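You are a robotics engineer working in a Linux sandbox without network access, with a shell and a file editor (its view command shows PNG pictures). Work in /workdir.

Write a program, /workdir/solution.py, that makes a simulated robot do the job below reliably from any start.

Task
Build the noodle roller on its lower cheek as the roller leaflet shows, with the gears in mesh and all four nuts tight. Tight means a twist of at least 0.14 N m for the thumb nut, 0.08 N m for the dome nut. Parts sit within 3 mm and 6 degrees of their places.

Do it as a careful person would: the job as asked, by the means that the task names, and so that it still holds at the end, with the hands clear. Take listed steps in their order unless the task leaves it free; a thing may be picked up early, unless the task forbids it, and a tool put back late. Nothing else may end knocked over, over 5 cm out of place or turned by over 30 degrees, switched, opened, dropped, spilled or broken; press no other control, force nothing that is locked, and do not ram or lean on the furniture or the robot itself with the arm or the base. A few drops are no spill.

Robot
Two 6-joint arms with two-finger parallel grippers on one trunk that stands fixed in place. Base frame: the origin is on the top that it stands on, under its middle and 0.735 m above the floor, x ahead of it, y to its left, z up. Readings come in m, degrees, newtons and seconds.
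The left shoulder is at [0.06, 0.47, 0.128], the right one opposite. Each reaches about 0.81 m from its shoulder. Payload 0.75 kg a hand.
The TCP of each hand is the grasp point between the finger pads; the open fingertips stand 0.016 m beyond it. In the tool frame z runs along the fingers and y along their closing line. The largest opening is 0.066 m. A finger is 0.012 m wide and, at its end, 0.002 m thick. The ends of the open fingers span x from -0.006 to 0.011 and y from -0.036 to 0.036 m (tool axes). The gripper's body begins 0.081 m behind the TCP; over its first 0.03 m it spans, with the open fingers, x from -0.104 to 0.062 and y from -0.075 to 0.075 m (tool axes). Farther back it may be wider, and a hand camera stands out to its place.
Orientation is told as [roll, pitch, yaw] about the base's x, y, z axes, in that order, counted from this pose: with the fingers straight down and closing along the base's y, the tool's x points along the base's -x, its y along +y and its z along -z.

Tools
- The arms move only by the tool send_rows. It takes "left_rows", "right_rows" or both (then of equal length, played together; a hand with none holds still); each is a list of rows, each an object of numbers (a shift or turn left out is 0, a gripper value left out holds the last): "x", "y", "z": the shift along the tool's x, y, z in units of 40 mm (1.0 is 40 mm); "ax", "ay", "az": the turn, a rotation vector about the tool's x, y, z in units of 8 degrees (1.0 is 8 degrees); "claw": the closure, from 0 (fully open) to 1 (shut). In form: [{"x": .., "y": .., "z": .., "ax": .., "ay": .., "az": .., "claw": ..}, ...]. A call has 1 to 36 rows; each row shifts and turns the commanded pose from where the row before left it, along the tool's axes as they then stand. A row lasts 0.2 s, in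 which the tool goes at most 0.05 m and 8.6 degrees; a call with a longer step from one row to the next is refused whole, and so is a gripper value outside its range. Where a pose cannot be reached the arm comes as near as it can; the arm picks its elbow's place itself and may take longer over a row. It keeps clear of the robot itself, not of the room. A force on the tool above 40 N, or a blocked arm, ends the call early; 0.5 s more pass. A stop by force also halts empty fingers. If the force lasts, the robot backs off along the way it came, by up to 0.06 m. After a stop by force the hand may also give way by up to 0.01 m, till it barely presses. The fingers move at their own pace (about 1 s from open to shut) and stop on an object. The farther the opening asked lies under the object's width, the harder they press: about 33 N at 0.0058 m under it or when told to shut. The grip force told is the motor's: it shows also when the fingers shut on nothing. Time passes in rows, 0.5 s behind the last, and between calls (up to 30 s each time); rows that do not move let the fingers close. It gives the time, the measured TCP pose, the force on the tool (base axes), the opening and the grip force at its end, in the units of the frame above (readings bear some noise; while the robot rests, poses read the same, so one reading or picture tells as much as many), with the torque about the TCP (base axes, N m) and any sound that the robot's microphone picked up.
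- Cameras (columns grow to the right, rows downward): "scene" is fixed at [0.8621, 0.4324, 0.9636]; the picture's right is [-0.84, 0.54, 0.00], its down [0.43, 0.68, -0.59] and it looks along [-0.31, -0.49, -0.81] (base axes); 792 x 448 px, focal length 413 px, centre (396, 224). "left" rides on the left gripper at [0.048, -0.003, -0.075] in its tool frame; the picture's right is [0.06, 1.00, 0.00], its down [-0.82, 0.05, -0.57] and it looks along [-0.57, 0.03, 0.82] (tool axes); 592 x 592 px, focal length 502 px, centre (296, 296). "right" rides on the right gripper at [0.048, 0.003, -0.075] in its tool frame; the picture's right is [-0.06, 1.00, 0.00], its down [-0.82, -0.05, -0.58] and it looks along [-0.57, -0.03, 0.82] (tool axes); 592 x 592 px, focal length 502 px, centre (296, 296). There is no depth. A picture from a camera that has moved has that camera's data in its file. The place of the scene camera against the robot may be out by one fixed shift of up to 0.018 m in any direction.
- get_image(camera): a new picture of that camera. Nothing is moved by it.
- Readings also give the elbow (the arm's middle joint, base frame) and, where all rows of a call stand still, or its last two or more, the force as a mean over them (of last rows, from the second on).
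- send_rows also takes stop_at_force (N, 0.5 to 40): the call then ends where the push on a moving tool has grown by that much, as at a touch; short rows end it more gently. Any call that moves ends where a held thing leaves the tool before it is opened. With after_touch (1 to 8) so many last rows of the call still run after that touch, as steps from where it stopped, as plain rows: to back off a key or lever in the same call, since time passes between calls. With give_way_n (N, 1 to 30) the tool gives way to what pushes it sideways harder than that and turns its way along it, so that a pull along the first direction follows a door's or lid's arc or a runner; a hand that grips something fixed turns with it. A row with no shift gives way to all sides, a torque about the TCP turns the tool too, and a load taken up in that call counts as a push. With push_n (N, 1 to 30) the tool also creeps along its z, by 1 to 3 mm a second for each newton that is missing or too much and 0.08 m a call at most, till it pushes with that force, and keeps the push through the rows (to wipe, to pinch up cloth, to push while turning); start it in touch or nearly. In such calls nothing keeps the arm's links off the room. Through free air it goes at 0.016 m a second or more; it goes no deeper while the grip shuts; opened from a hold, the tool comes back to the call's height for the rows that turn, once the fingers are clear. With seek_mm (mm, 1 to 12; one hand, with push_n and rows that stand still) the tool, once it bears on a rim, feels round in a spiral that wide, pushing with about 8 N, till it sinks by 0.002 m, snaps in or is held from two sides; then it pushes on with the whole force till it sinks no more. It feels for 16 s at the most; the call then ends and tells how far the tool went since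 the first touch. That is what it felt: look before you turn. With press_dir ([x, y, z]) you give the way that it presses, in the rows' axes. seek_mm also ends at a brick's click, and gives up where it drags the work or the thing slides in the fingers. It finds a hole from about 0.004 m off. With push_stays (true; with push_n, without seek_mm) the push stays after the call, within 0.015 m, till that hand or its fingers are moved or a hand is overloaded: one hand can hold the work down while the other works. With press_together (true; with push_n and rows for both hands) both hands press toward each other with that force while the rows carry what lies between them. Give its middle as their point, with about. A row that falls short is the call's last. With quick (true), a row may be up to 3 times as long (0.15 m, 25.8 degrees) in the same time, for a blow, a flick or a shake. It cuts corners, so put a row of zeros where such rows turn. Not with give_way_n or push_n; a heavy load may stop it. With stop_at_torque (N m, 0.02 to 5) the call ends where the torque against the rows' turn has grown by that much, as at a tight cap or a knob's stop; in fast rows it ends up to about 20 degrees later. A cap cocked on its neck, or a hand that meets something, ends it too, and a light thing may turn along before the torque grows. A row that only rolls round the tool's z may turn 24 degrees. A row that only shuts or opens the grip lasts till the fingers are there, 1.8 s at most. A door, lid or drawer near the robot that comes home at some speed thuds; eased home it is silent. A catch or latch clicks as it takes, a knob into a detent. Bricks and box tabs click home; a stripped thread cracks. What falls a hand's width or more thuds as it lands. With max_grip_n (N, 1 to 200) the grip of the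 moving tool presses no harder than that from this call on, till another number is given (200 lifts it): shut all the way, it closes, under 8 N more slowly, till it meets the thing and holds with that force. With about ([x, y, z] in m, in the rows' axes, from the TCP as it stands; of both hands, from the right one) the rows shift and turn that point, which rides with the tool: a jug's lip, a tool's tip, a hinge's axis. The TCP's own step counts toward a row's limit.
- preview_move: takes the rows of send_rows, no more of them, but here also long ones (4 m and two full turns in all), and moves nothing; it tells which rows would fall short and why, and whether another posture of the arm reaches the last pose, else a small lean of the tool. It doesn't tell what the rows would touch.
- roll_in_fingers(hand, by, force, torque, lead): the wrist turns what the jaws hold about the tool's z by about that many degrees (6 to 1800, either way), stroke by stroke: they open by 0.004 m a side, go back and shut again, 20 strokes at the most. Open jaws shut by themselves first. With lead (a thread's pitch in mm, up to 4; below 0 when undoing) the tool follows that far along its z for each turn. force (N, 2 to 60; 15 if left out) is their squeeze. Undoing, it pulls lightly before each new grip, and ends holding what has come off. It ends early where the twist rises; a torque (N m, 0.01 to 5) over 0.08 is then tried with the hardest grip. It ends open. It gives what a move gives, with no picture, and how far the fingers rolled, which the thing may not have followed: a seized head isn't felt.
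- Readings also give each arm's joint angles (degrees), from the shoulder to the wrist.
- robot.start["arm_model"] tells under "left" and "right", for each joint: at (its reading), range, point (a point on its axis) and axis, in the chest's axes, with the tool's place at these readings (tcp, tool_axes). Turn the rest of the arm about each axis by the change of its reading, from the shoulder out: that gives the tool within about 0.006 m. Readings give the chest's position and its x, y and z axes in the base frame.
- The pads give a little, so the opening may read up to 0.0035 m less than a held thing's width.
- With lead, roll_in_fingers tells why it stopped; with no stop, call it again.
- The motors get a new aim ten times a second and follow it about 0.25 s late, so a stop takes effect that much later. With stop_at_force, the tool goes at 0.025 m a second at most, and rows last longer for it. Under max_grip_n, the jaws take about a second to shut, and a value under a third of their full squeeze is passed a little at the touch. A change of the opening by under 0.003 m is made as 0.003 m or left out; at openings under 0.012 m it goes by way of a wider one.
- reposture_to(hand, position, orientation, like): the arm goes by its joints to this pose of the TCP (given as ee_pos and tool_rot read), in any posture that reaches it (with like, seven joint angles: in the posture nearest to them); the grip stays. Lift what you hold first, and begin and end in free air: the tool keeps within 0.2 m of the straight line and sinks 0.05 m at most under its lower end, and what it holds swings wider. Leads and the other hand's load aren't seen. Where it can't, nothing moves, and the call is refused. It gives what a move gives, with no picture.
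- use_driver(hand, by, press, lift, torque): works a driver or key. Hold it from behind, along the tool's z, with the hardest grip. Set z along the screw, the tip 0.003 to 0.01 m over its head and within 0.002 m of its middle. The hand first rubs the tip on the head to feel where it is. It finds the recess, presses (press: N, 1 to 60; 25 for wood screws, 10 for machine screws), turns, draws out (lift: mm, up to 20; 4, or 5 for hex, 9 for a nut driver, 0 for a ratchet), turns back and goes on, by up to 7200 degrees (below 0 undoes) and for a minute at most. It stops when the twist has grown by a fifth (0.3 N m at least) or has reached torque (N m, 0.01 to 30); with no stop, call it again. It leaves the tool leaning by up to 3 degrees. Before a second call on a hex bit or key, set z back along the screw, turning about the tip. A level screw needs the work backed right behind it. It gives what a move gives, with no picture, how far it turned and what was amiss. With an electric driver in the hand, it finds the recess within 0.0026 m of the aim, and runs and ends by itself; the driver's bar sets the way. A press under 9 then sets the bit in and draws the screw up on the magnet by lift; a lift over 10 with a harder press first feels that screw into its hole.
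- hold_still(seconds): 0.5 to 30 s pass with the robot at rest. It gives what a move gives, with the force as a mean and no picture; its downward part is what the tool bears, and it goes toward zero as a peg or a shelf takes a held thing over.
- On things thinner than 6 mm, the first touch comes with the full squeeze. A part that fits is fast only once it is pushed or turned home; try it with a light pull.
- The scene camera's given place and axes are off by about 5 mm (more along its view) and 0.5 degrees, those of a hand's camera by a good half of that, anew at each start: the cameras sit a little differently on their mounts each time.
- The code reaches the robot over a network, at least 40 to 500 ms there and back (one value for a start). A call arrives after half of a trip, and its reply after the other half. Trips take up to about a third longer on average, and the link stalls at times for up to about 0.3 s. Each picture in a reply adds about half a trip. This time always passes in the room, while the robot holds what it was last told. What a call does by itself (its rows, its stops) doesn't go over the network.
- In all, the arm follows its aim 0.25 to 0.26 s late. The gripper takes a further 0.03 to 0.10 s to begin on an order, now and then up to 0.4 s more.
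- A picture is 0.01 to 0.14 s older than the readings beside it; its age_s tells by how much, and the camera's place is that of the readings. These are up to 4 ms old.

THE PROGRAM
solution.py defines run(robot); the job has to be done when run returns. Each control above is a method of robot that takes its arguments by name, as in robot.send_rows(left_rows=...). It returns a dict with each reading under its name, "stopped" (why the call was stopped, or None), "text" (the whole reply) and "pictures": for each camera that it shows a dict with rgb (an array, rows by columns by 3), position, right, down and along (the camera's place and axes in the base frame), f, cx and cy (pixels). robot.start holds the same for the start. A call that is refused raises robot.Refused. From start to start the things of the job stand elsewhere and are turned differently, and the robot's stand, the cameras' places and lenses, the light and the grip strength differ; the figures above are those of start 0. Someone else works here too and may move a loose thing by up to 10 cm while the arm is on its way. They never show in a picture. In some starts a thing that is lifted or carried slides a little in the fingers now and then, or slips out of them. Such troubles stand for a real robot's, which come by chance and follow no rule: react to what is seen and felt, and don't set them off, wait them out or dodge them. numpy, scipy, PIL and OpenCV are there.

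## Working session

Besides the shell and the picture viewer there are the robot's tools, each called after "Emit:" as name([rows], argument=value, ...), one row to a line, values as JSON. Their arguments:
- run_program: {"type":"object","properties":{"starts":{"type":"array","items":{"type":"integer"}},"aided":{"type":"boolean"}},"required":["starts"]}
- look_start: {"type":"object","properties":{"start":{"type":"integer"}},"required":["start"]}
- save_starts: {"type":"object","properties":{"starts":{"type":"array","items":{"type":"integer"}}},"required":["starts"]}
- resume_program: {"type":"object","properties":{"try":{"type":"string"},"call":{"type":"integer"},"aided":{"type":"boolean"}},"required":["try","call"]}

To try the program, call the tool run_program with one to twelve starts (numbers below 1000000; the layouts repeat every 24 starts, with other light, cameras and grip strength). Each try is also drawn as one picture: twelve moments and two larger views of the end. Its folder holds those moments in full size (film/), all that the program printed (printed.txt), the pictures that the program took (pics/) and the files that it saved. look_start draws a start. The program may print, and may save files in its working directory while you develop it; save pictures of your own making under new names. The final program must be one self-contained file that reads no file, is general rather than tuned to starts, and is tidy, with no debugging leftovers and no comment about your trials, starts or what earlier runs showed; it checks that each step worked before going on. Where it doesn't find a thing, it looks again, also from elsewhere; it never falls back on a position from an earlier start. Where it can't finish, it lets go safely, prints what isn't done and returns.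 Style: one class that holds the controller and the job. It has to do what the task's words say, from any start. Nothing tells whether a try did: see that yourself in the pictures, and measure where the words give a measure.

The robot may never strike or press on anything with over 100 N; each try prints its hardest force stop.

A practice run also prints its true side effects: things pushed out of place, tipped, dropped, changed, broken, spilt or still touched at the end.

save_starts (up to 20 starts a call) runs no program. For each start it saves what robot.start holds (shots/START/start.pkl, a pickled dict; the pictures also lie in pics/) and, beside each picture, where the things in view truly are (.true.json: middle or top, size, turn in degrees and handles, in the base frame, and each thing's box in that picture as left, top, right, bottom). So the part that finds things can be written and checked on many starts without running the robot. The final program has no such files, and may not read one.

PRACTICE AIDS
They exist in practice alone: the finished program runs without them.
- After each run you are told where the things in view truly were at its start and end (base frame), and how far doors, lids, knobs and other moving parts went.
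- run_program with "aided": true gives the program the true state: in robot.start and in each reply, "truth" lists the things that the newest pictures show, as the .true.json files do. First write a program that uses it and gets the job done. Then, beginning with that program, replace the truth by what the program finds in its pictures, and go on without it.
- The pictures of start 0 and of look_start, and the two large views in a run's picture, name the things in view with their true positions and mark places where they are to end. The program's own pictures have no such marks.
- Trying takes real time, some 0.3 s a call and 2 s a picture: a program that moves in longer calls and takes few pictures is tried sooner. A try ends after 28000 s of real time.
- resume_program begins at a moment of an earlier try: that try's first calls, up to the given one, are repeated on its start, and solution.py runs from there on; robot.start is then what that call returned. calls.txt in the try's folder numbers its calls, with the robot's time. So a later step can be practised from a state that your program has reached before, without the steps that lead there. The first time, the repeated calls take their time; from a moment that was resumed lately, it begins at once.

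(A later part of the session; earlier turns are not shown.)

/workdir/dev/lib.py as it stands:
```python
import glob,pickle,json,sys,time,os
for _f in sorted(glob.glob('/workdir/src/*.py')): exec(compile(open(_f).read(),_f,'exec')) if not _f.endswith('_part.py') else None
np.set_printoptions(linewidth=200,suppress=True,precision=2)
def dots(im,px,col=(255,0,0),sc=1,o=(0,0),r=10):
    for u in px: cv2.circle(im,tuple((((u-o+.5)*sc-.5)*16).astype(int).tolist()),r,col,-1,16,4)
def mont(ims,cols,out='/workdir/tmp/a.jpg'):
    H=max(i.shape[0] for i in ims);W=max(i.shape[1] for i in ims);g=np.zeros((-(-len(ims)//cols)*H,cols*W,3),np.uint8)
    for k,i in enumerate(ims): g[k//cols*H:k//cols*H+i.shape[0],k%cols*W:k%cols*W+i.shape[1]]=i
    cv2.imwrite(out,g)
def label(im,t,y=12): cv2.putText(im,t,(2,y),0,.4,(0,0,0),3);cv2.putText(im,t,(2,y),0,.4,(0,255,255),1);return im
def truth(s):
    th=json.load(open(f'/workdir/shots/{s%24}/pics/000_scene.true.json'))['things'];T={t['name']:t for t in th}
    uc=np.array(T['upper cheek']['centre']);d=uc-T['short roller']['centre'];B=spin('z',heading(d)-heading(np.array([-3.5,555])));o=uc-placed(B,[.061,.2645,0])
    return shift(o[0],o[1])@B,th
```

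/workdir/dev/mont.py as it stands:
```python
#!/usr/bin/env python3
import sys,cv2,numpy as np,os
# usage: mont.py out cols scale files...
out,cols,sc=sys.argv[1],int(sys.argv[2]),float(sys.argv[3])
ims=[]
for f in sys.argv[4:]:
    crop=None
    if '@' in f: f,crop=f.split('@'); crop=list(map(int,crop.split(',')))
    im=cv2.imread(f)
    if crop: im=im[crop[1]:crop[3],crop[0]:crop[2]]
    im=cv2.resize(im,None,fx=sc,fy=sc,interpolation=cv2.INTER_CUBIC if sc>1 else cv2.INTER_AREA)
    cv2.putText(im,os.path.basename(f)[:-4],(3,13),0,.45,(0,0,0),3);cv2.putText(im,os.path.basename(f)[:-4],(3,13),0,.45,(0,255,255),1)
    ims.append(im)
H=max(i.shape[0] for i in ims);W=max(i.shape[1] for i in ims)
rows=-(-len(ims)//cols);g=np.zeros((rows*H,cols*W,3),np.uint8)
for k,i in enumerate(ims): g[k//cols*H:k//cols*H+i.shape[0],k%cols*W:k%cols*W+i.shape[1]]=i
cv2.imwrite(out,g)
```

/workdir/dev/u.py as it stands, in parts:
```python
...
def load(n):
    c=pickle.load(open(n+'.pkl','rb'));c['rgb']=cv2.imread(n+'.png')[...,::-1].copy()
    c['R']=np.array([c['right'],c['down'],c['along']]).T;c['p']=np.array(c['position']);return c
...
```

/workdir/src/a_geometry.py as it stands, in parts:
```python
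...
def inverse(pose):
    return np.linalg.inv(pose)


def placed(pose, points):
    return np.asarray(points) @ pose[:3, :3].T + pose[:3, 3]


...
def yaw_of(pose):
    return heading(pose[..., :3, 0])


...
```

```bash
cd /workdir; cat solution.py; cat dev/cal0.py dev/cal1.py dev/u.py; ls runs/005_start0 runs/008_start2 start0/pics pics
```

```text
import numpy as np, cv2, pickle, time
from scipy.spatial.transform import Rotation as Rot
R0=np.diag([-1.,1,-1])
def rpy(r,p,y): return Rot.from_euler('xyz',[r,p,y],degrees=True).as_matrix()@R0
class C:
    def __init__(s,robot):
        s.r=robot; s.last=robot.start; s.log=[]
        s.cmd={h:s.pose(h) for h in('left','right')}
    def pose(s,h): return np.array(s.last[h+'_ee_pos']),rpy(*s.last[h+'_tool_rot'])
    def call(s,name,**k):
        t=time.time()
        o=getattr(s.r,name)(**k)
        if 'left_ee_pos' in o: s.last=o
        s.log.append((name,k,{a:b for a,b in o.items() if a!='pictures'},list(o.get('pictures',{})),time.time()-t))
        return o
    def rows(s,h,p,R,step=0.03,ang=8,claw=None):
        p0,Ra=s.cmd[h]; p=np.array(p,float)
        rv=Rot.from_matrix(Ra.T@R).as_rotvec()
        n=int(max(1,np.ceil(np.linalg.norm(p-p0)/step),np.ceil(np.degrees(np.linalg.norm(rv))/ang)))
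        out=[];Rc=Ra
        for i in range(n):
            d=Rc.T@(p-p0)/n/0.04; a=np.degrees(rv)/n/8
            row=dict(x=float(d[0]),y=float(d[1]),z=float(d[2]),ax=float(a[0]),ay=float(a[1]),az=float(a[2]))
            if claw is not None: row['claw']=claw
            out.append(row); Rc=Rc@Rot.from_rotvec(rv/n).as_matrix()
        return out
    def move(s,h,p,R,step=0.03,claw=None,**k):
        rows=s.rows(h,p,R,step,claw=claw)
        for i in range(0,len(rows),36):
            o=s.call('send_rows',**{h+'_rows':rows[i:i+36]},**k)
            if o['stopped']: print('STOP',o['stopped']); break
        s.cmd[h]=(np.array(p,float),R)
        q,Q=s.pose(h)
        print(h,np.round(p,3),'err mm',np.round((q-p)*1000,1),'deg',np.round(Rot.from_matrix(Q@R.T).as_rotvec(degrees=True),1),o[h+'_ft_force'],o[h+'_joint angles'],o['clock'])
        return o
    def pic(s,cam): return s.call('get_image',camera=cam)['pictures'][cam]
SH={'left':np.array([.06,.47,.128]),'right':np.array([.06,-.47,.128])}
SG={'left':-1,'right':1}
L1,L2,L3,OFF=0.30587,0.3,0.19975,np.radians(11.226)
LO=np.radians([-175,-104,2,-175,-105,-175]);HI=np.radians([175,70,178,175,126,175])
def rz(a): c,s=np.cos(a),np.sin(a); return np.array([[c,-s,0],[s,c,0],[0,0,1.]])
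def ry(a): c,s=np.cos(a),np.sin(a); return np.array([[c,0,s],[0,1.,0],[-s,0,c]])
def fk(h,q):
    s=SG[h];A=rz(s*q[0]);B=A@ry(q[1]+q[2]);R=B@rz(s*q[3])@ry(q[4])@rz(s*q[5])
    return SH[h]+L1*(A@ry(q[1]+OFF))[:,2]+L2*B[:,2]+L3*R[:,2],R
def ik(h,p,R,m=np.radians(3)):
    s=SG[h];w=np.array(p)-L3*R[:,2]-SH[h];d=np.linalg.norm(w)
    c=(d*d-L1*L1-L2*L2)/(2*L1*L2)
    if c>np.cos(np.radians(12)): return None
    e=np.arccos(c);a=np.arctan2(w[1],w[0])
    u=np.arctan2(np.hypot(w[0],w[1]),w[2])-np.arctan2(L2*np.sin(e),L1+L2*np.cos(e))
    M=(rz(a)@ry(u+e)).T@R
    q=np.array([s*a,u-OFF,e+OFF,s*np.arctan2(M[1,2],M[0,2]),np.arccos(M[2,2]),s*np.arctan2(M[2,1],-M[2,0])])
    return q if (q>LO+m).all() and (q<HI-m).all() else None
def qof(o,h): return np.radians(np.delete(o[h+'_joint angles'],2))
def tilt(az,th,flip=False): return rz(np.radians(az))@ry(np.radians(180-th))@rz(np.pi*flip)
def jmove(s,h,p,R,claw=None):
    q0=ik(h,*s.cmd[h],m=-1);q1=ik(h,p,R)
    if q1 is None: print('unreach',p); return None
    for n in range(1,200):
        P=[fk(h,q0+(q1-q0)*i/n) for i in range(n+1)]
        rows=[]
        for (a,A),(b,B) in zip(P,P[1:]):
            d=A.T@(b-a)/.04;r=Rot.from_matrix(A.T@B).as_rotvec(degrees=True)/8
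            if np.linalg.norm(d)>.9 or np.linalg.norm(r)>1.05: break
            rows.append(dict(zip(('x','y','z','ax','ay','az'),map(float,[*d,*r]))))
            if claw is not None: rows[-1]['claw']=claw
        else: break
    for i in range(0,len(rows),36):
        o=s.call('send_rows',**{h+'_rows':rows[i:i+36]})
        if o['stopped'] or 'reach' in o['text']: print('STOP',o['stopped'],[l for l in o['text'].split('\n') if 'reach' in l])
    s.cmd[h]=(np.array(p,float),R)
    q,Q=s.pose(h)
    print(h,np.round(p,3),'err mm',np.round((q-p)*1000,1),'dq',np.round(np.degrees(qof(o,h)-q1),2),o[h+'_ft_force'],o['clock'])
    return o
C.jmove=jmove
CAMP=np.array([.048,0,-.075]);CAMA=np.array([-.57,0,.82]);CAMA/=np.linalg.norm(CAMA)
def lookpose(h,eye,at,qref=None):
    eye=np.array(eye,float);a=np.array(at)-eye;a/=np.linalg.norm(a);best=None
    B=Rot.align_vectors([a],[CAMA])[0].as_matrix()
    for r in range(0,360,5):
        R=Rot.from_rotvec(a*np.radians(r)).as_matrix()@B;p=eye-R@CAMP;q=ik(h,p,R)
        if q is None or abs(q[3])>1.9 or q[4]<.3: continue
        c=R[2,2]+(0 if qref is None else .2*np.abs(q-qref).sum())
        if best is None or c<best[0]: best=(c,p,R,q)
    return best
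def shot(s,h,name):
    s.call('send_rows',**{(h if h!='scene' else 'left')+'_rows':[{}]})
    c=dict(s.pic(h)); c['rd']={k:v for k,v in s.last.items() if k not in('pictures','text')}
    cv2.imwrite(name+'.png',c.pop('rgb')[...,::-1]); pickle.dump(c,open(name+'.pkl','wb'))
C.shot=shot
def azof(h,p): return np.degrees(np.arctan2(p[1]-SH[h][1],p[0]-SH[h][0]))
def run(robot):
    c=C(robot); rng=np.random.default_rng(1)
    T={t['name']:t for t in robot.start['truth']}
    pickle.dump(robot.start['truth'],open('truth.pkl','wb'))
    uc=np.array(T['upper cheek']['centre']);A=rz(np.radians(T['upper cheek']['yaw']-90));lc=uc+A@[0,-.27,0]
    c.jmove('left',[.35,.45,.3],rpy(0,0,0)); c.jmove('right',[.35,-.45,.3],rpy(0,0,0))
    for h in('right','left'):
        n=0;sg=SG[h]
        for flip,side in((0,0),(1,1),(1,-1)):
            c.jmove(h,[.45,-sg*.25,.34],tilt(sg*30+15*side,45,flip))
            k=0
            while k<9:
                at=(uc if h=='left' and k>4 else lc)+np.r_[rng.uniform(-.02,.02,2),0]
                daz=rng.uniform(10,60)*side if flip else rng.uniform(-60,60)
                R=tilt(azof(h,at)+daz,rng.uniform(20,65) if flip else rng.uniform(-10,15),flip)
                z=rng.uniform(.2,.28); a=R@CAMA; p=at-a*(z-at[2])/-a[2]
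                low=p+R@[-.105,0,-.1]
                if ik(h,p,R) is None or p[0]<.38 or low[2]<.22 or (low[0]<.3 and low[2]<.28): continue
                c.jmove(h,p,R);c.shot(h,f'{h}{n:02d}');n+=1;k+=1
                if k==3:
                    q=ik(h,p,R)
                    for s in (1,-1):
                        if c.jmove(h,*fk(h,q+s*np.radians([2,2,-2,3,3,3]))):
                            c.jmove(h,p,R);c.shot(h,f'{h}{n:02d}');n+=1
            c.jmove(h,[.45,-sg*.25,.34],tilt(sg*30+15*side,45,flip))
        c.jmove(h,[.35,-sg*.45,.33],tilt(0,40))
    if abs(uc[1]-.236)<.002:
        Rr=tilt(45-12,70,True);v=Rr@CAMA;z=np.cross(v,[0,0,1]);z/=np.linalg.norm(z)
        mid=np.array([.5,.0,.3]);R=np.array([v,np.cross(z,v),z]).T
        c.jmove('right',mid-.3*v-Rr@CAMP+Rr@[-.82*.06,0,-.57*.06],Rr)
        for i,a in enumerate((-90,0,90)):
            c.jmove('left',mid+.08*z,R@rz(np.radians(a)),claw=.6);c.shot('right',f'grip{i}')
    pickle.dump(c.log,open('log.pkl','wb'))
    print('.\n'*900)
import sys; sys.path.insert(0,'dev')
from u import *
import glob
def outline(g):
    a,b,c,d,e,f,i,j=g[:8]
    hp=[(-a,b-c),(-a+c,b),(a-c,b),(a,b-c),(a,d),(e,d),(f,i),(j,i)]
    return np.array(hp+[(x,-y) for x,y in hp[::-1]])[::-1]
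G0=np.array([24,82,10,21,70,76,46,86, 14.4,9.8, -65,235,-365,365,0, 30,260,0, 0,0,0.])
def model(g):
    P=[];N=[];K=[]
    O=outline(g);O0=outline(G0)
    for (ox,oy,yaw),z in ((g[18:21],22),(g[15:18],36)):
        A=rz(np.radians(yaw))
        for k in range(16):
            a,b=O[k],O[(k+1)%16];n=max(2,int(np.linalg.norm(O0[k]-O0[(k+1)%16])/3));t=(b-a)/np.linalg.norm(b-a)
            for s in np.linspace(0,1,n+2)[1:-1]: P.append(A@[*(a+(b-a)*s),z]+[ox,oy,0]);N.append(A@[t[1],-t[0],0]);K.append(0)
    for s in(1,):
        for x in g[10:12]:
            for y in np.arange(-345,346,6): P.append([x+s*g[14],y,12]);N.append([s,0,0]);K.append(1)
        for y in g[12:14]:
            for x in np.arange(-45,220,6): P.append([x,y+s*g[14],12]);N.append([0,s,0]);K.append(1)
    return np.array(P)/1000,np.array(N,float),np.array(K)
def pr(c,P,N):
    uv=proj(c,P);T=np.cross([0,0,1],N);t=proj(c,P+T*1e-3)-uv;n=np.c_[t[:,1],-t[:,0]];n/=np.linalg.norm(n,axis=1)[:,None]
    n*=np.sign(((proj(c,P+N*1e-3)-uv)*n).sum(1))[:,None];return uv,n
FM=np.zeros((592,592),np.uint8)
cv2.fillPoly(FM,[np.array([(0,190),(130,150),(175,200),(175,270),(50,592),(0,592)]),np.array([(592,190),(462,150),(417,200),(417,270),(542,592),(592,592)])],1)
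def vis(c,P,N,K,uv):
    ok=(uv>6).all(1)&(uv<586).all(1)&((P-c['p'])@c['R'][:,2]>.03);i=np.clip(uv,0,591).astype(int)
    return ok&(FM[i[:,1],i[:,0]]==0)&((K==1)|(((c['p']-P)*N).sum(1)<.005))
def mv(c,x): return dict(c,R=c['R']@Rot.from_rotvec(x[:3]).as_matrix(),p=c['p']+x[3:])
def search(F,uv,n,r,ridge=0):
    s=np.arange(-r-1,r+1.1,.5);m=(uv[:,None]+n[:,None]*s[:,None]).astype(np.float32)
    p=cv2.remap(F,m,None,cv2.INTER_CUBIC,borderMode=cv2.BORDER_REPLICATE);g=p[:,1:-1]*.3 if ridge else p[:,:-2]-p[:,2:]
    k=np.argmax(g[:,1:-1]*np.exp(-.5*(s[2:-2]/r)**2),1)+1;i=np.arange(len(k));a,b,d=g[i,k-1],g[i,k],g[i,k+1]
    return s[k+1]+.25*(a-d)/np.minimum(a-2*b+d,-1e-6),b*((b>=a)&(b>=d))
def locate(c,g,coarse):
    P,N,K=model(g);im=c['rgb'].astype(np.float32);red=np.clip(im[...,0]-2*im[...,1]+im[...,2],0,70)
    F=[cv2.GaussianBlur(x,(0,0),.8) for x in (red,im[...,2],im[...,0])]
    op=cv2.morphologyEx(cv2.GaussianBlur(im,(0,0),.8),cv2.MORPH_OPEN,np.ones((9,9)));mat=(op[...,0]<op[...,1]*1.06)&(op[...,2]>op[...,1]*.7)
    F[1]=cv2.GaussianBlur((F[1]-op[...,2])*mat,(0,0),1.2)
    if coarse:
        b=cv2.GaussianBlur(red,(0,0),4);gx,gy=cv2.Sobel(b,-1,1,0),cv2.Sobel(b,-1,0,1);best=(0,)
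        for it in range(2):
          for roll in np.radians([-6,-3,0,3,6]):
            d=mv(c,np.r_[0,0,roll,0,0,0]);uv,n=pr(d,P,N);ok=(K==0)&(uv>-50).all(1)&(uv<640).all(1);uv,n=uv[ok],n[ok]
            D=np.mgrid[-90:91:3,-90:91:3].reshape(2,-1).T;i=np.clip(uv[None]+D[:,None],0,591).astype(int)
            s=-(gx[i[...,1],i[...,0]]*n[:,0]+gy[i[...,1],i[...,0]]*n[:,1]).sum(1);k=s.argmax()
            if s[k]>best[0]: best=(s[k],mv(d,np.r_[D[k,1]/540,-D[k,0]/540,0,0,0,0]))
          c=best[1]
    for r in ((12,8,5,12,8,5,3,2,2) if coarse else (5,3,2,2)):
        uv,n=pr(c,P,N);ok=vis(c,P,N,K,uv);off=np.zeros(len(P));st=off.copy()
        for k in(0,1):
            m=ok&(K==k)
            if m.any(): off[m],st[m]=search(F[2 if k==0 and r<4 else k],uv[m],n[m],r*(4 if k and r>5 else 1),k)
        if coarse and coarse<4: st[K==1]=0;coarse+=1
        m=st>6;tg=uv+n*off[:,None]
        f=lambda x:np.r_[((proj(mv(c,x),P[m])-tg[m])*n[m]).sum(1),x[:3]*10,x[3:]*30]
        o=least_squares(f,np.zeros(6),loss='cauchy' if r<6 else 'soft_l1',f_scale=r/6,x_scale=.01);c=mv(c,o.x)
    c['obs']=(m,tg[m],n[m]);c['res']=np.median(abs(o.fun));c['cov']=np.linalg.inv(o.jac.T@o.jac)
    return c
if __name__=='__main__':
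  for run in sys.argv[1:]:
    T={t['name']:t for t in pickle.load(open(run+'/truth.pkl','rb'))}
    uc=np.array(T['upper cheek']['centre']);sr=np.array(T['short roller']['centre']);d=uc-sr
    A=rz(np.arctan2(d[1],d[0])-np.arctan2(555,-3.5));o=uc-A@[.061,.26,0];o[2]=0
    cs=[];g=G0.copy()
    for f in sorted(glob.glob(run+'/[lr]*[0-9].png')):
        c=load(f[:-4]);c['R']=A.T@c['R'];c['p']=A.T@(c['p']-o);c['name']=f;cs.append(locate(c,g,1))
    free=[0,2,3,4,5,6,7,10,11,12,13,15,16,17,20]
    for it in range(4):
        H=np.eye(len(free))*1e-2;b=np.zeros(len(free));P=model(g)[0];dP=[(model(g+np.eye(21)[k]*.01)[0]-P) for k in free]
        for c in cs:
            if c['res']>.5: continue
            m,tg,n=c['obs'];f=lambda c,P:((proj(c,P[m])-tg)*n).sum(1);r=f(c,P);w=1/np.sqrt(1+(r/(1 if it<2 else .3))**2)
            Jc=np.array([(f(mv(c,e*1e-5),P)-r)/1e-5*w for e in np.eye(6)]).T;Jg=np.array([(f(c,P+d)-r)/.01*w for d in dP]).T
            Jg-=Jc@np.linalg.lstsq(Jc,Jg,rcond=None)[0];H+=Jg.T@Jg;b-=Jg.T@(r*w)
        g[free]+=np.linalg.solve(H,b);cs=[locate(c,g,0) for c in cs]
    print(g,o);print(np.array([c['res'] for c in cs]))
    for k,c in enumerate(cs):
        im=c.pop('rgb')[...,::-1].copy()
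        if k%11==0:
            for u in proj(c,model(g)[0][c['obs'][0]]): cv2.circle(im,tuple((u*16).astype(int)),12,(255,0,0),-1,16,4)
            cv2.imwrite(f'tmp/v{k//11}.png',im)
    pickle.dump((cs,A,o,g),open(run+'/cams.pk','wb'))
import sys; sys.path.insert(0,'dev')
from u import *
def qq(o,h):
    qm=qof(o,h);Rm=rpy(*o[h+'_tool_rot'])
    def f(q):
        p,R=fk(h,q)
        return np.r_[(q-qm)/5e-4,(p-o[h+'_ee_pos'])/1e-4,Rot.from_matrix(R.T@Rm).as_rotvec()/5e-4]
    return least_squares(f,qm).x
def frames(h,q):
    s=SG[h];A=rz(s*q[0]);B=A@ry(q[1]+q[2]);C_=B@rz(s*q[3]);R=C_@ry(q[4])@rz(s*q[5])
    e=SH[h]+L1*(A@ry(q[1]+OFF))[:,2];w=e+L2*B[:,2]
    return np.array([SH[h],SH[h],e,w,w,w]),np.array([s*A[:,2],A[:,1],A[:,1],s*B[:,2],C_[:,1],s*R[:,2]]),w+L3*R[:,2],R
def grav(h,q):
    O,Z,p,R=frames(h,q);t=np.zeros(6)
    for m,c,n in((.8,O[1]+.7*(O[2]-O[1]),2),(.85,O[2]+.63*(O[3]-O[2]),3),(.85,p+R@[-.014,0,-.105],6)):
        t[:n]+=(np.cross(c-O,[0,0,-9.81*m])*Z).sum(1)[:n]
    return t
def data(run,h):
    cs,A,o,g=pickle.load(open(run+'/cams.pk','rb'));D=[]
    for c in cs:
        if h not in c['name'].split('/')[-1] or c['res']>.35: continue
        q=qq(c['rd'],h);p,R=fk(h,q);Rn=np.array([c['right'],c['down'],c['along']]).T
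        O,Z,_,_=frames(h,q);tau=(np.cross(Z,p-O)@c['rd'][h+'_ft_force'])+Z@c['rd'][h+'_torque']
        D.append(dict(q=q,cp=R.T@(c['position']-p),cR=R.T@Rn,p=A@c['p']+o,R=A@c['R'],g=grav(h,q),tau=tau,name=c['name'][-6:-4],sd=np.sqrt(np.diag(c['cov']))*.3))
    return D
def res(h,D,x):
    out=[]
    for d in D:
        p,R=fk(h,d['q']+x[:6]+np.r_[0,x[6:11]]*d['g']+np.r_[0,0,0,x[19:22]]*np.tanh(d['g']/.02));p=p+R@(d['cp']+x[11:14])+[*x[17:19],0];R=R@d['cR']@Rot.from_rotvec(x[14:17]).as_matrix()
        out.append(np.r_[Rot.from_matrix(d['R']@R.T).as_rotvec(degrees=True),(d['p']+d['R'][:,2]*.25-p-R[:,2]*.25)*1000])
    return np.array(out)
if __name__=='__main__':
  for run in sys.argv[1:]:
    for h in('right','left'):
        D=data(run,h)
        sd=np.r_[[.05]*6,.01,.01,.05,.05,.1,[.003]*3,[.005]*3,.002,.002,[.01]*3]
        o=least_squares(lambda x:np.r_[(res(h,D,x*sd)/[.15,.15,.1,.5,.5,.5]).ravel(),x],np.zeros(22),loss='soft_l1');x=o.x*sd;r=res(h,D,x)
        print(run[-1],h,len(D),'off',np.degrees(x[:6]),'flex',np.degrees(x[6:11]),'play',np.degrees(x[19:22]),'\n   cam',x[11:14]*1e3,np.degrees(x[14:17]),x[17:19]*1e3,'raw',np.sqrt((res(h,D,x*0)**2).mean(0)),'fit',r.std(0))
        if run[-1]=='4' and h=='right':
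            for d,a in zip(D,r): print(d['name'],a,d['tau'][:3])
import sys; sys.path.insert(0,'/workdir/dev')
from base0 import *
from scipy.optimize import least_squares
np.set_printoptions(linewidth=200,suppress=True,precision=2)
def load(n):
    c=pickle.load(open(n+'.pkl','rb'));c['rgb']=cv2.imread(n+'.png')[...,::-1].copy()
    c['R']=np.array([c['right'],c['down'],c['along']]).T;c['p']=np.array(c['position']);return c
def back(c,uv,z):
    uv=np.atleast_2d(uv);d=np.c_[(uv-[c['cx']-.5,c['cy']-.5])/c['f'],np.ones(len(uv))]@c['R'].T
    return c['p']+d*((z-c['p'][2])/d[:,2])[:,None]
def proj(c,P):
    q=(np.atleast_2d(P)-c['p'])@c['R'];return q[:,:2]/q[:,2:]*c['f']+[c['cx']-.5,c['cy']-.5]
pics:

runs/005_start0:
L0.pkl
L0.png
L1.pkl
L1.png
L2.pkl
L2.png
L3.pkl
L3.png
L4.pkl
L4.png
L5.pkl
L5.png
L6.pkl
L6.png
L7.pkl
L7.png
L8.pkl
L8.png
LS0.pkl
LS0.png
LS1.pkl
LS1.png
LS2.pkl
LS2.png
R0.pkl
R0.png
R1.pkl
R1.png
R2.pkl
R2.png
R3.pkl
R3.png
R4.pkl
R4.png
R5.pkl
R5.png
R6.pkl
R6.png
R7.pkl
R7.png
R8.pkl
R8.png
RS0.pkl
RS0.png
RS1.pkl
RS1.png
RS2.pkl
RS2.png
calls.txt
claw0.pkl
claw0.png
claw1.pkl
claw1.png
claw2.pkl
claw2.png
claw3.pkl
claw3.png
film
film.png
leaf0.pkl
leaf0.png
leaf1.pkl
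leaf1.png
leaf2.pkl
leaf2.png
leaf3.pkl
leaf3.png
leaf4.pkl
leaf4.png
leaf5.pkl
leaf5.png
log.pkl
pics
printed.txt
solution.py

runs/008_start2:
calls.txt
cams.pk
film
film.png
grip0.pkl
grip0.png
grip1.pkl
grip1.png
grip2.pkl
grip2.png
left00.pkl
left00.png
left01.pkl
left01.png
left02.pkl
left02.png
left03.pkl
left03.png
left04.pkl
left04.png
left05.pkl
left05.png
left06.pkl
left06.png
left07.pkl
left07.png
left08.pkl
left08.png
left09.pkl
left09.png
left10.pkl
left10.png
left11.pkl
left11.png
left12.pkl
left12.png
left13.pkl
left13.png
left14.pkl
left14.png
left15.pkl
left15.png
left16.pkl
left16.png
left17.pkl
left17.png
left18.pkl
left18.png
left19.pkl
left19.png
left20.pkl
left20.png
left21.pkl
left21.png
left22.pkl
left22.png
left23.pkl
left23.png
left24.pkl
left24.png
left25.pkl
left25.png
left26.pkl
left26.png
left27.pkl
left27.png
left28.pkl
left28.png
left29.pkl
left29.png
left30.pkl
left30.png
left31.pkl
left31.png
left32.pkl
left32.png
log.pkl
pics
printed.txt
right00.pkl
right00.png
right01.pkl
right01.png
right02.pkl
right02.png
right03.pkl
right03.png
right04.pkl
right04.png
right05.pkl
right05.png
right06.pkl
right06.png
right07.pkl
right07.png
right08.pkl
right08.png
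right09.pkl
right09.png
right10.pkl
right10.png
right11.pkl
right11.png
right12.pkl
right12.png
right13.pkl
right13.png
right14.pkl
right14.png
right15.pkl
right15.png
right16.pkl
right16.png
right17.pkl
right17.png
right18.pkl
right18.png
right19.pkl
right19.png
right20.pkl
right20.png
right21.pkl
right21.png
right22.pkl
right22.png
right23.pkl
right23.png
right24.pkl
right24.png
right25.pkl
right25.png
right26.pkl
right26.png
right27.pkl
right27.png
right28.pkl
right28.png
right29.pkl
right29.png
right30.pkl
right30.png
right31.pkl
right31.png
right32.pkl
right32.png
solution.py
truth.pkl

start0/pics:
000_left.json
000_left.png
000_right.json
000_right.png
000_scene.json
000_scene.png
```

View /workdir/start0/pics/000_scene.png

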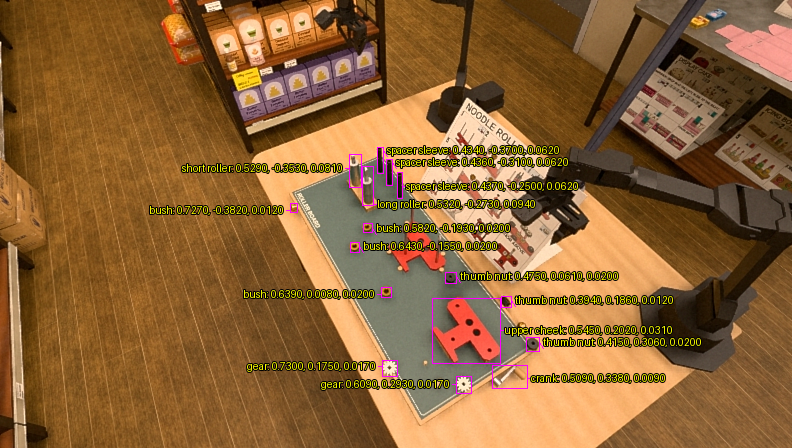

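```bash
cd /workdir; python3 dev/mont.py tmp/a.jpg 3 0.9 runs/005_start0/leaf{0,1,2,3,4,5}.png; python3 dev/mont.py tmp/b.jpg 4 0.7 runs/005_start0/{L0,L2,L4,L6,R0,R2,R4,R6,RS0,RS1,LS0,LS1}.png
```

```text
(no output)
```

View /workdir/tmp/a.jpg

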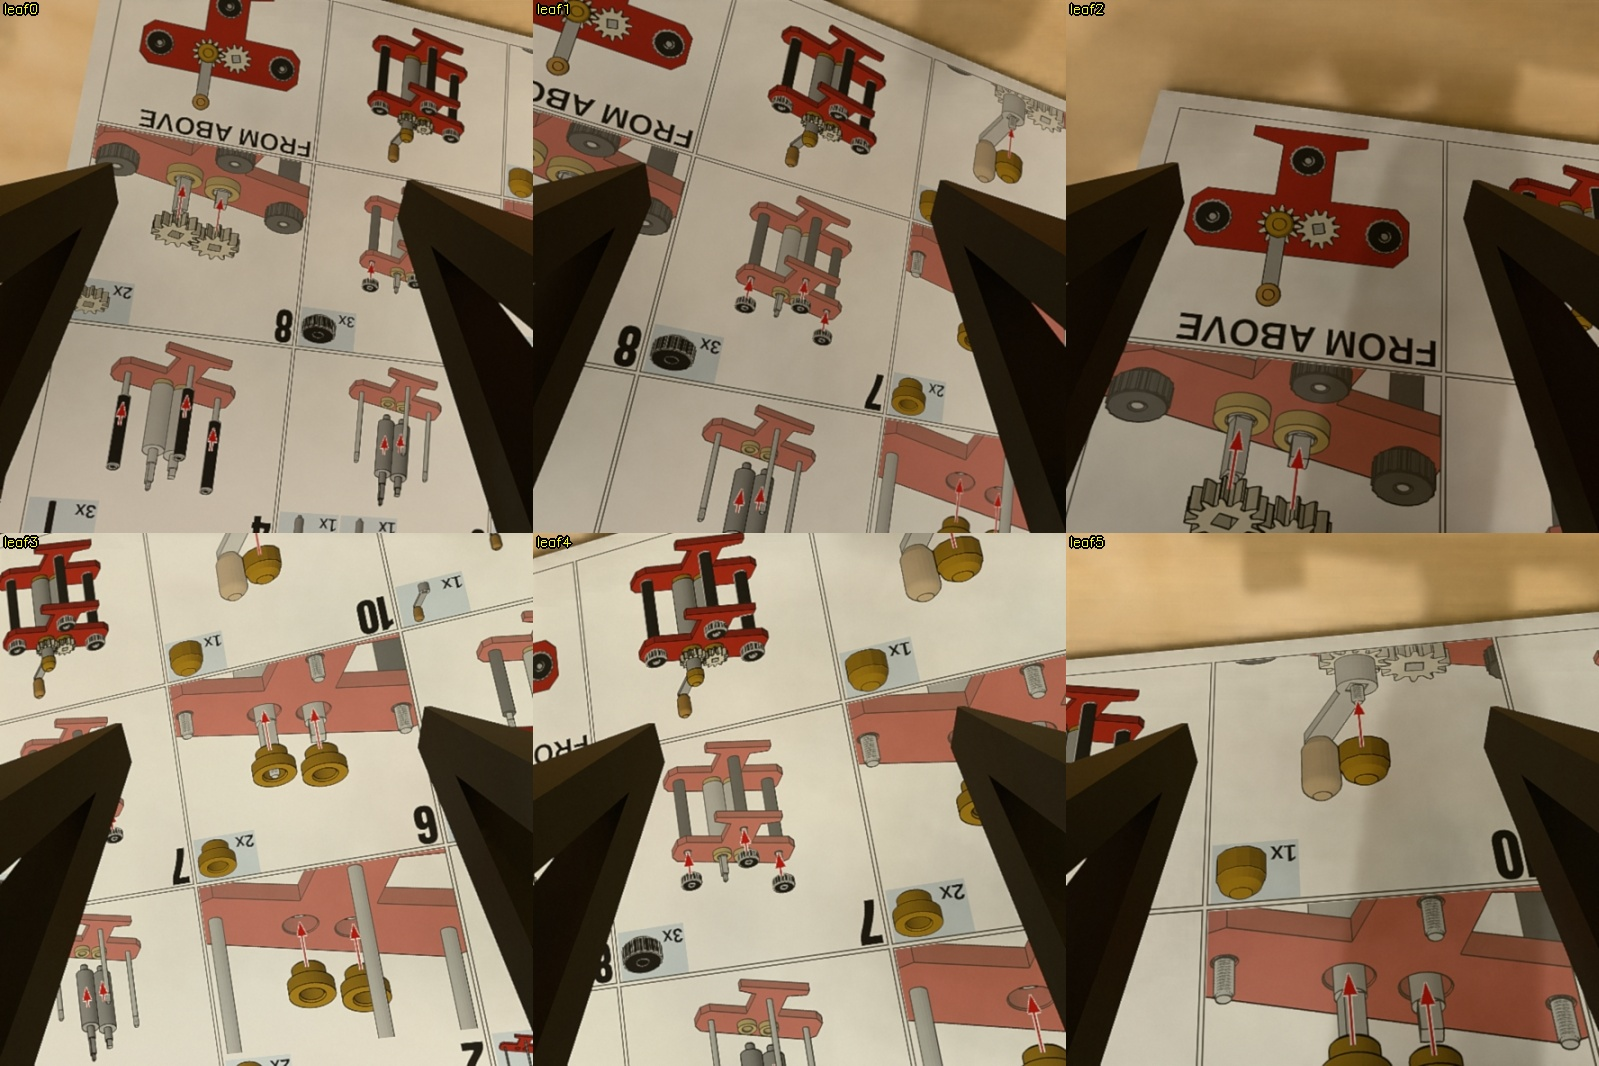

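View /workdir/tmp/b.jpg

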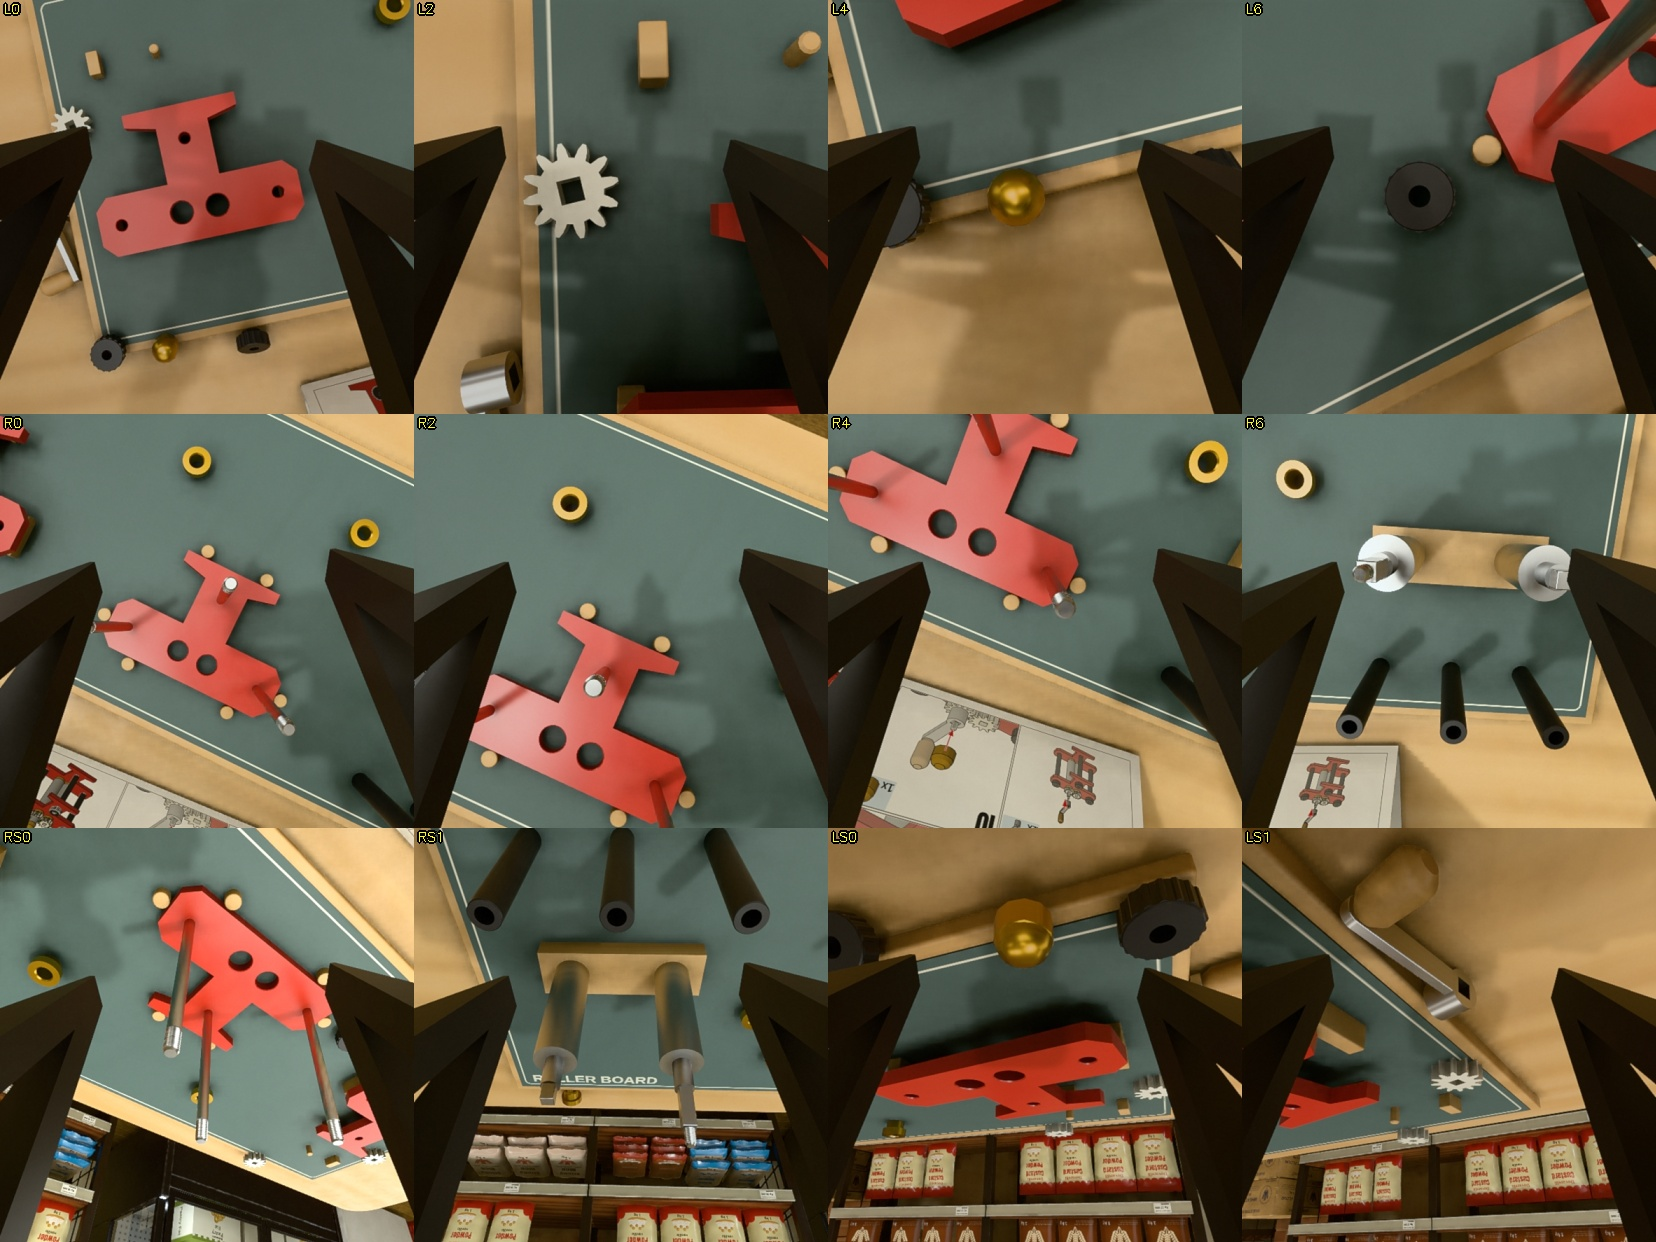

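```bash
cd /workdir; cat > tmp/t.py <<'E'
exec(open('dev/lib.py').read())
for s in range(24):
    K,th=truth(s)
    out=[]
    for t in th:
        n=t['name']
        if n in('bush','thumb nut','gear','crank','dome nut'):
            p=placed(inverse(K),t['centre'])*1000
            out.append(f"{n[0]}({p[0]:.0f},{p[1]:.0f},{p[2]:.0f}"+(f" T{t['tilt']:.0f})" if t['tilt']>2 else ")"))
    print(s,f"K({K[0,3]*1000:.0f},{K[1,3]*1000:.0f},{yaw_of(K):.0f})",' '.join(sorted(out)))
print(th[0]); print([t['name'] for t in th]); print(json.load(open('shots/0/pics/000_scene.true.json')).keys())
E
python3 tmp/t.py
```

```text
0 K(475,-60,-2) b(112,-129,20) b(162,74,20) b(171,-89,20) b(263,-313,12 T76) c(20,399,9 T89) g(122,358,17) g(247,244,17) t(-4,121,20) t(-73,364,20) t(-89,243,12 T52)
1 K(484,-23,-2) b(150,-330,20) b(263,-322,12 T75) b(33,-137,20) b(46,-351,20) c(232,218,31 T12) g(-12,143,17) g(193,-21,17) t(103,141,20) t(140,424,8 T180) t(169,103,20)
2 K(486,-30,2) b(171,71,20) b(242,-270,20) b(28,-393,13 T90) b(34,-113,20) c(235,183,31 T12) g(-18,244,17) g(132,-126,17) t(-17,145,20) t(1,390,14 T90) t(51,427,8 T180)
3 K(419,-43,0) b(-1,-136,20) b(194,-261,20) b(197,-11,20) b(61,-121,20) c(258,135,16 T101) g(-62,378,17) g(169,-71,17) t(-63,78,20) t(141,380,20) t(241,245,20)
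4 K(411,42,-4) b(-52,-144,20) b(-57,-422,8 T180) b(234,-217,20) b(9,-299,20) c(226,228,31 T12) g(214,8,17) g(253,328,15 T47) t(-79,325,20) t(-90,247,10 T27) t(136,48,20)
5 K(406,-23,0) b(127,-389,11 T66) b(213,-371,20) b(295,-237,8 T180) b(80,-391,9 T10) c(142,-47,31 T12) g(111,142,17) g(246,140,17) t(193,371,20) t(224,2,20) t(225,208,20)
6 K(406,-28,4) b(-110,-258,8 T180) b(127,-189,20) b(212,-207,20) b(252,-283,20) c(89,128,31 T12) g(193,-14,17) g(247,143,17) t(-35,354,20) t(-51,-7,20) t(9,139,20)
7 K(402,22,3) b(-85,-341,11 T67) b(156,-112,20) b(209,-344,20) b(27,120,20) c(214,238,31 T12) g(-85,356,15 T41) g(182,-23,17) t(-42,244,20) t(-62,183,20) t(213,330,20)
8 K(442,16,-1) b(-49,-144,20) b(109,-377,20) b(112,-247,20) b(249,-112,20) c(141,120,31 T12) g(165,-88,17) g(208,-19,17) t(-46,178,20) t(226,132,20) t(43,150,20)
9 K(449,-70,-1) b(127,-307,20) b(223,-136,20) b(237,-326,20) b(37,-361,20) c(221,163,31 T12) g(-52,119,17) g(138,219,17) t(-3,388,13 T52) t(133,375,20) t(214,8,20)
10 K(392,-78,-2) b(-60,-362,20) b(142,-278,20) b(43,-117,20) b(98,-377,20) c(247,300,24) g(170,389,13 T30) g(255,354,14 T37) t(-29,-124,20) t(-59,4,20) t(178,135,20)
11 K(378,-27,0) b(-26,131,20) b(-42,-360,20) b(100,-356,20) b(201,-171,20) c(284,230,9 T89) g(217,308,17) g(5,384,15 T41) t(-62,356,20) t(-91,292,10 T26) t(89,138,20)
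12 K(462,-17,4) b(128,31,20) b(181,-136,20) b(213,-254,20) b(77,-354,20) c(160,391,24) g(124,84,17) g(179,-78,17) t(-24,150,20) t(-26,378,20) t(-56,62,20)
13 K(390,-42,-3) b(116,-152,20) b(15,-213,20) b(186,28,20) b(188,-155,20) c(225,180,31 T12) g(-32,121,17) g(129,-80,17) t(-20,234,20) t(-47,391,14 T90) t(175,-24,20)
14 K(404,72,6) b(-54,-30,20) b(144,-341,20) b(196,-250,20) b(212,59,20) c(149,12,31 T12) g(-59,78,17) g(155,83,17) t(136,418,8 T180) t(21,149,20) t(228,228,20)
15 K(415,-52,1) b(171,37,20) b(217,-273,20) b(237,-78,20) b(298,-164,8 T180) c(-82,249,25 T25) g(134,135,17) g(20,132,17) t(-37,114,20) t(212,85,20) t(240,253,20)
16 K(431,17,1) b(181,34,20) b(204,-120,20) b(218,-182,20) b(242,-32,20) c(-55,380,25 T28) g(-41,253,17) g(143,336,17) t(-22,306,20) t(205,319,20) t(235,154,20)
17 K(414,49,0) b(-59,-358,20) b(13,-255,20) b(144,-45,20) b(189,-353,20) c(-70,37,31 T12) g(121,175,17) g(227,339,17) t(-14,117,20) t(-60,202,20) t(60,131,20)
18 K(419,-62,-1) b(121,-6,20) b(177,-360,20) b(236,-60,20) b(240,-137,20) c(199,138,31 T12) g(136,-76,17) g(215,15,17) t(-61,297,20) t(230,83,20) t(42,394,13 T90)
19 K(406,-35,-2) b(16,-287,20) b(166,-301,20) b(235,-337,20) b(298,-189,8 T180) c(268,358,15 T89) g(147,46,17) g(251,103,17) t(-12,121,20) t(198,189,20) t(205,22,20)
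20 K(444,47,-2) b(118,-227,20) b(128,-15,20) b(238,129,20) b(83,-165,20) c(246,305,31 T12) g(-60,29,17) g(238,12,17) t(-35,137,20) t(-44,294,20) t(109,127,20)
21 K(438,-17,-5) b(-50,-361,20) b(104,-171,20) b(192,98,20) b(95,-359,20) c(138,6,31 T12) g(178,198,17) g(210,-63,17) t(-28,346,20) t(-55,113,20) t(61,391,11 T29)
22 K(408,47,-3) b(-29,-132,20) b(174,33,20) b(184,-232,20) b(93,-346,20) c(192,209,31 T12) g(136,-81,17) g(260,14,13 T32) t(-90,374,13 T54) t(214,392,11 T29) t(26,147,20)
23 K(433,-6,-7) b(125,-249,20) b(147,58,20) b(266,-153,8) b(90,-134,20) c(244,98,24) g(257,-40,15 T40) g(263,205,12 T25) t(-25,389,12 T46) t(145,-6,20) t(187,304,20)
{'name': 'bush', 'centre': [0.525, -0.269, 0.02], 'size': [0.025, 0.025, 0.016], 'yaw': 6.0, 'tilt': 0, 'foot_top_z': [0.012, 0.028], 'box': [339, 206, 349, 216]}
['bush', 'bush', 'bush', 'upper cheek', 'bush', 'spacer sleeve', 'short roller', 'spacer sleeve', 'gear', 'long roller', 'gear', 'spacer sleeve', 'crank', 'thumb nut', 'thumb nut', 'thumb nut']
dict_keys(['time_s', 'things'])
```

```bash
cd /workdir; ls -la runs/*/log.pkl; cat > tmp/t.py <<'E'
exec(open('dev/lib.py').read())
for f in glob.glob('runs/*/log.pkl'):
    L=pickle.load(open(f,'rb'))
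    from collections import Counter
    print(f,Counter(l[0] for l in L))
    for l in L:
        if l[0]=='preview_move': print(l[1],l[2]);break
print([l for l in L if l[0]=='send_rows'][3][2]['text'])
for s in (0,5,11):
    st=pickle.load(open(f'shots/{s}/start.pkl','rb'))
    print(st['chest position'],st['left_ee_pos'],st['left_tool_rot'],st['right_ee_pos'],st['right_tool_rot'])
print(st['arm_model']['left'])
E
python3 tmp/t.py
```

```text
-rw-r--r-- 1 agent agent  77043 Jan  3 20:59 runs/004_start0/log.pkl
-rw-r--r-- 1 agent agent 174197 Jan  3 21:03 runs/005_start0/log.pkl
-rw-r--r-- 1 agent agent 900749 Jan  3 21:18 runs/008_start2/log.pkl
-rw-r--r-- 1 agent agent 856085 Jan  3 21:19 runs/008_start3/log.pkl
-rw-r--r-- 1 agent agent 842350 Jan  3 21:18 runs/008_start4/log.pkl
runs/008_start3/log.pkl Counter({'send_rows': 162, 'get_image': 66})
runs/008_start2/log.pkl Counter({'send_rows': 169, 'get_image': 69})
runs/004_start0/log.pkl Counter({'send_rows': 12, 'get_image': 10})
runs/005_start0/log.pkl Counter({'send_rows': 83, 'get_image': 34})
runs/008_start4/log.pkl Counter({'send_rows': 159, 'get_image': 65})
clock: 10.2
left_ee_pos: [0.352, 0.4518, 0.2969]
left_tool_rot: [-0.8, 0.7, 0.0]
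left_ft_force: [6.3, -1.8, 3.4]
left_torque: [0.04, 0.04, 0.07]
left_width: 0.066
left_grip_force: 0.0
left_joint angles: [3.0, -11.0, 0.0, 88.9, 0.8, 102.7, 3.2]
left_elbow: [0.0611, 0.47, 0.4339]
right_ee_pos: [0.3811, -0.1771, 0.2487]
right_tool_rot: [-0.1, -9.7, 64.1]
right_ft_force: [-6.1, -5.8, -3.8]
right_torque: [-0.02, -0.07, -0.07]
right_width: 0.066
right_grip_force: 0.1
right_joint angles: [40.6, 8.8, 0.0, 75.4, 3.7, 86.9, -23.4]
right_elbow: [0.14, -0.4021, 0.4151]
right joints allow a turn about the tool's z of: [190.0, -150.0]
chest position: [-0.0, 0.0001, 0.1281]
chest axes: [[1.0, 0.0, 0.0], [0.0, 1.0, 0.0], [0.0, 0.0, 1.0]]
[-0.0002, -0.0001, 0.128] [0.3159, 0.1583, 0.2303] [1.0, 0.8, -0.2] [0.3215, -0.7223, 0.2195] [1.0, 1.2, -0.4]
[0.0, 0.0001, 0.1281] [0.2728, 0.0956, 0.2751] [1.1, 0.6, -0.4] [0.3238, -0.1382, 0.2651] [-1.0, 0.7, 0.3]
[-0.0, 0.0001, 0.1278] [0.3416, 0.0875, 0.2288] [1.1, 0.9, -0.3] [0.3266, -0.1303, 0.2295] [-0.9, 0.8, 0.5]
{'at': [53.62, 26.09, 0.0, 52.93, 0.09, 102.42, 53.24], 'range': [[-175.0, 175.0], [-104.0, 70.0], [0.0, 0.0], [2.0, 178.0], [-175.0, 175.0], [-105.0, 126.0], [-175.0, 175.0]], 'point': [[0.06, 0.47, -0.048], [0.06, 0.47, 0.0], [0.06, 0.47, 0.0], [0.17, 0.3207, 0.2433], [0.2864, 0.1626, 0.2813], [0.3447, 0.0836, 0.3004], [0.343, 0.0856, 0.1957]], 'axis': [[0.0, 0.0, -1.0], [0.8051, 0.5931, 0.0], [0.0, 0.0, 0.0], [0.8051, 0.5931, 0.0], [-0.5823, 0.7904, -0.1904], [0.8053, 0.5929, -0.0015], [0.0162, -0.0194, 0.9997]], 'slides': [False, False, False, False, False, False, False], 'tcp': [0.3415, 0.0875, 0.1007], 'tool_axes': [[-0.9999, 0.0061, 0.0155], [0.0064, 0.9998, 0.0193], [-0.0154, 0.0194, -0.9997]]}
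```

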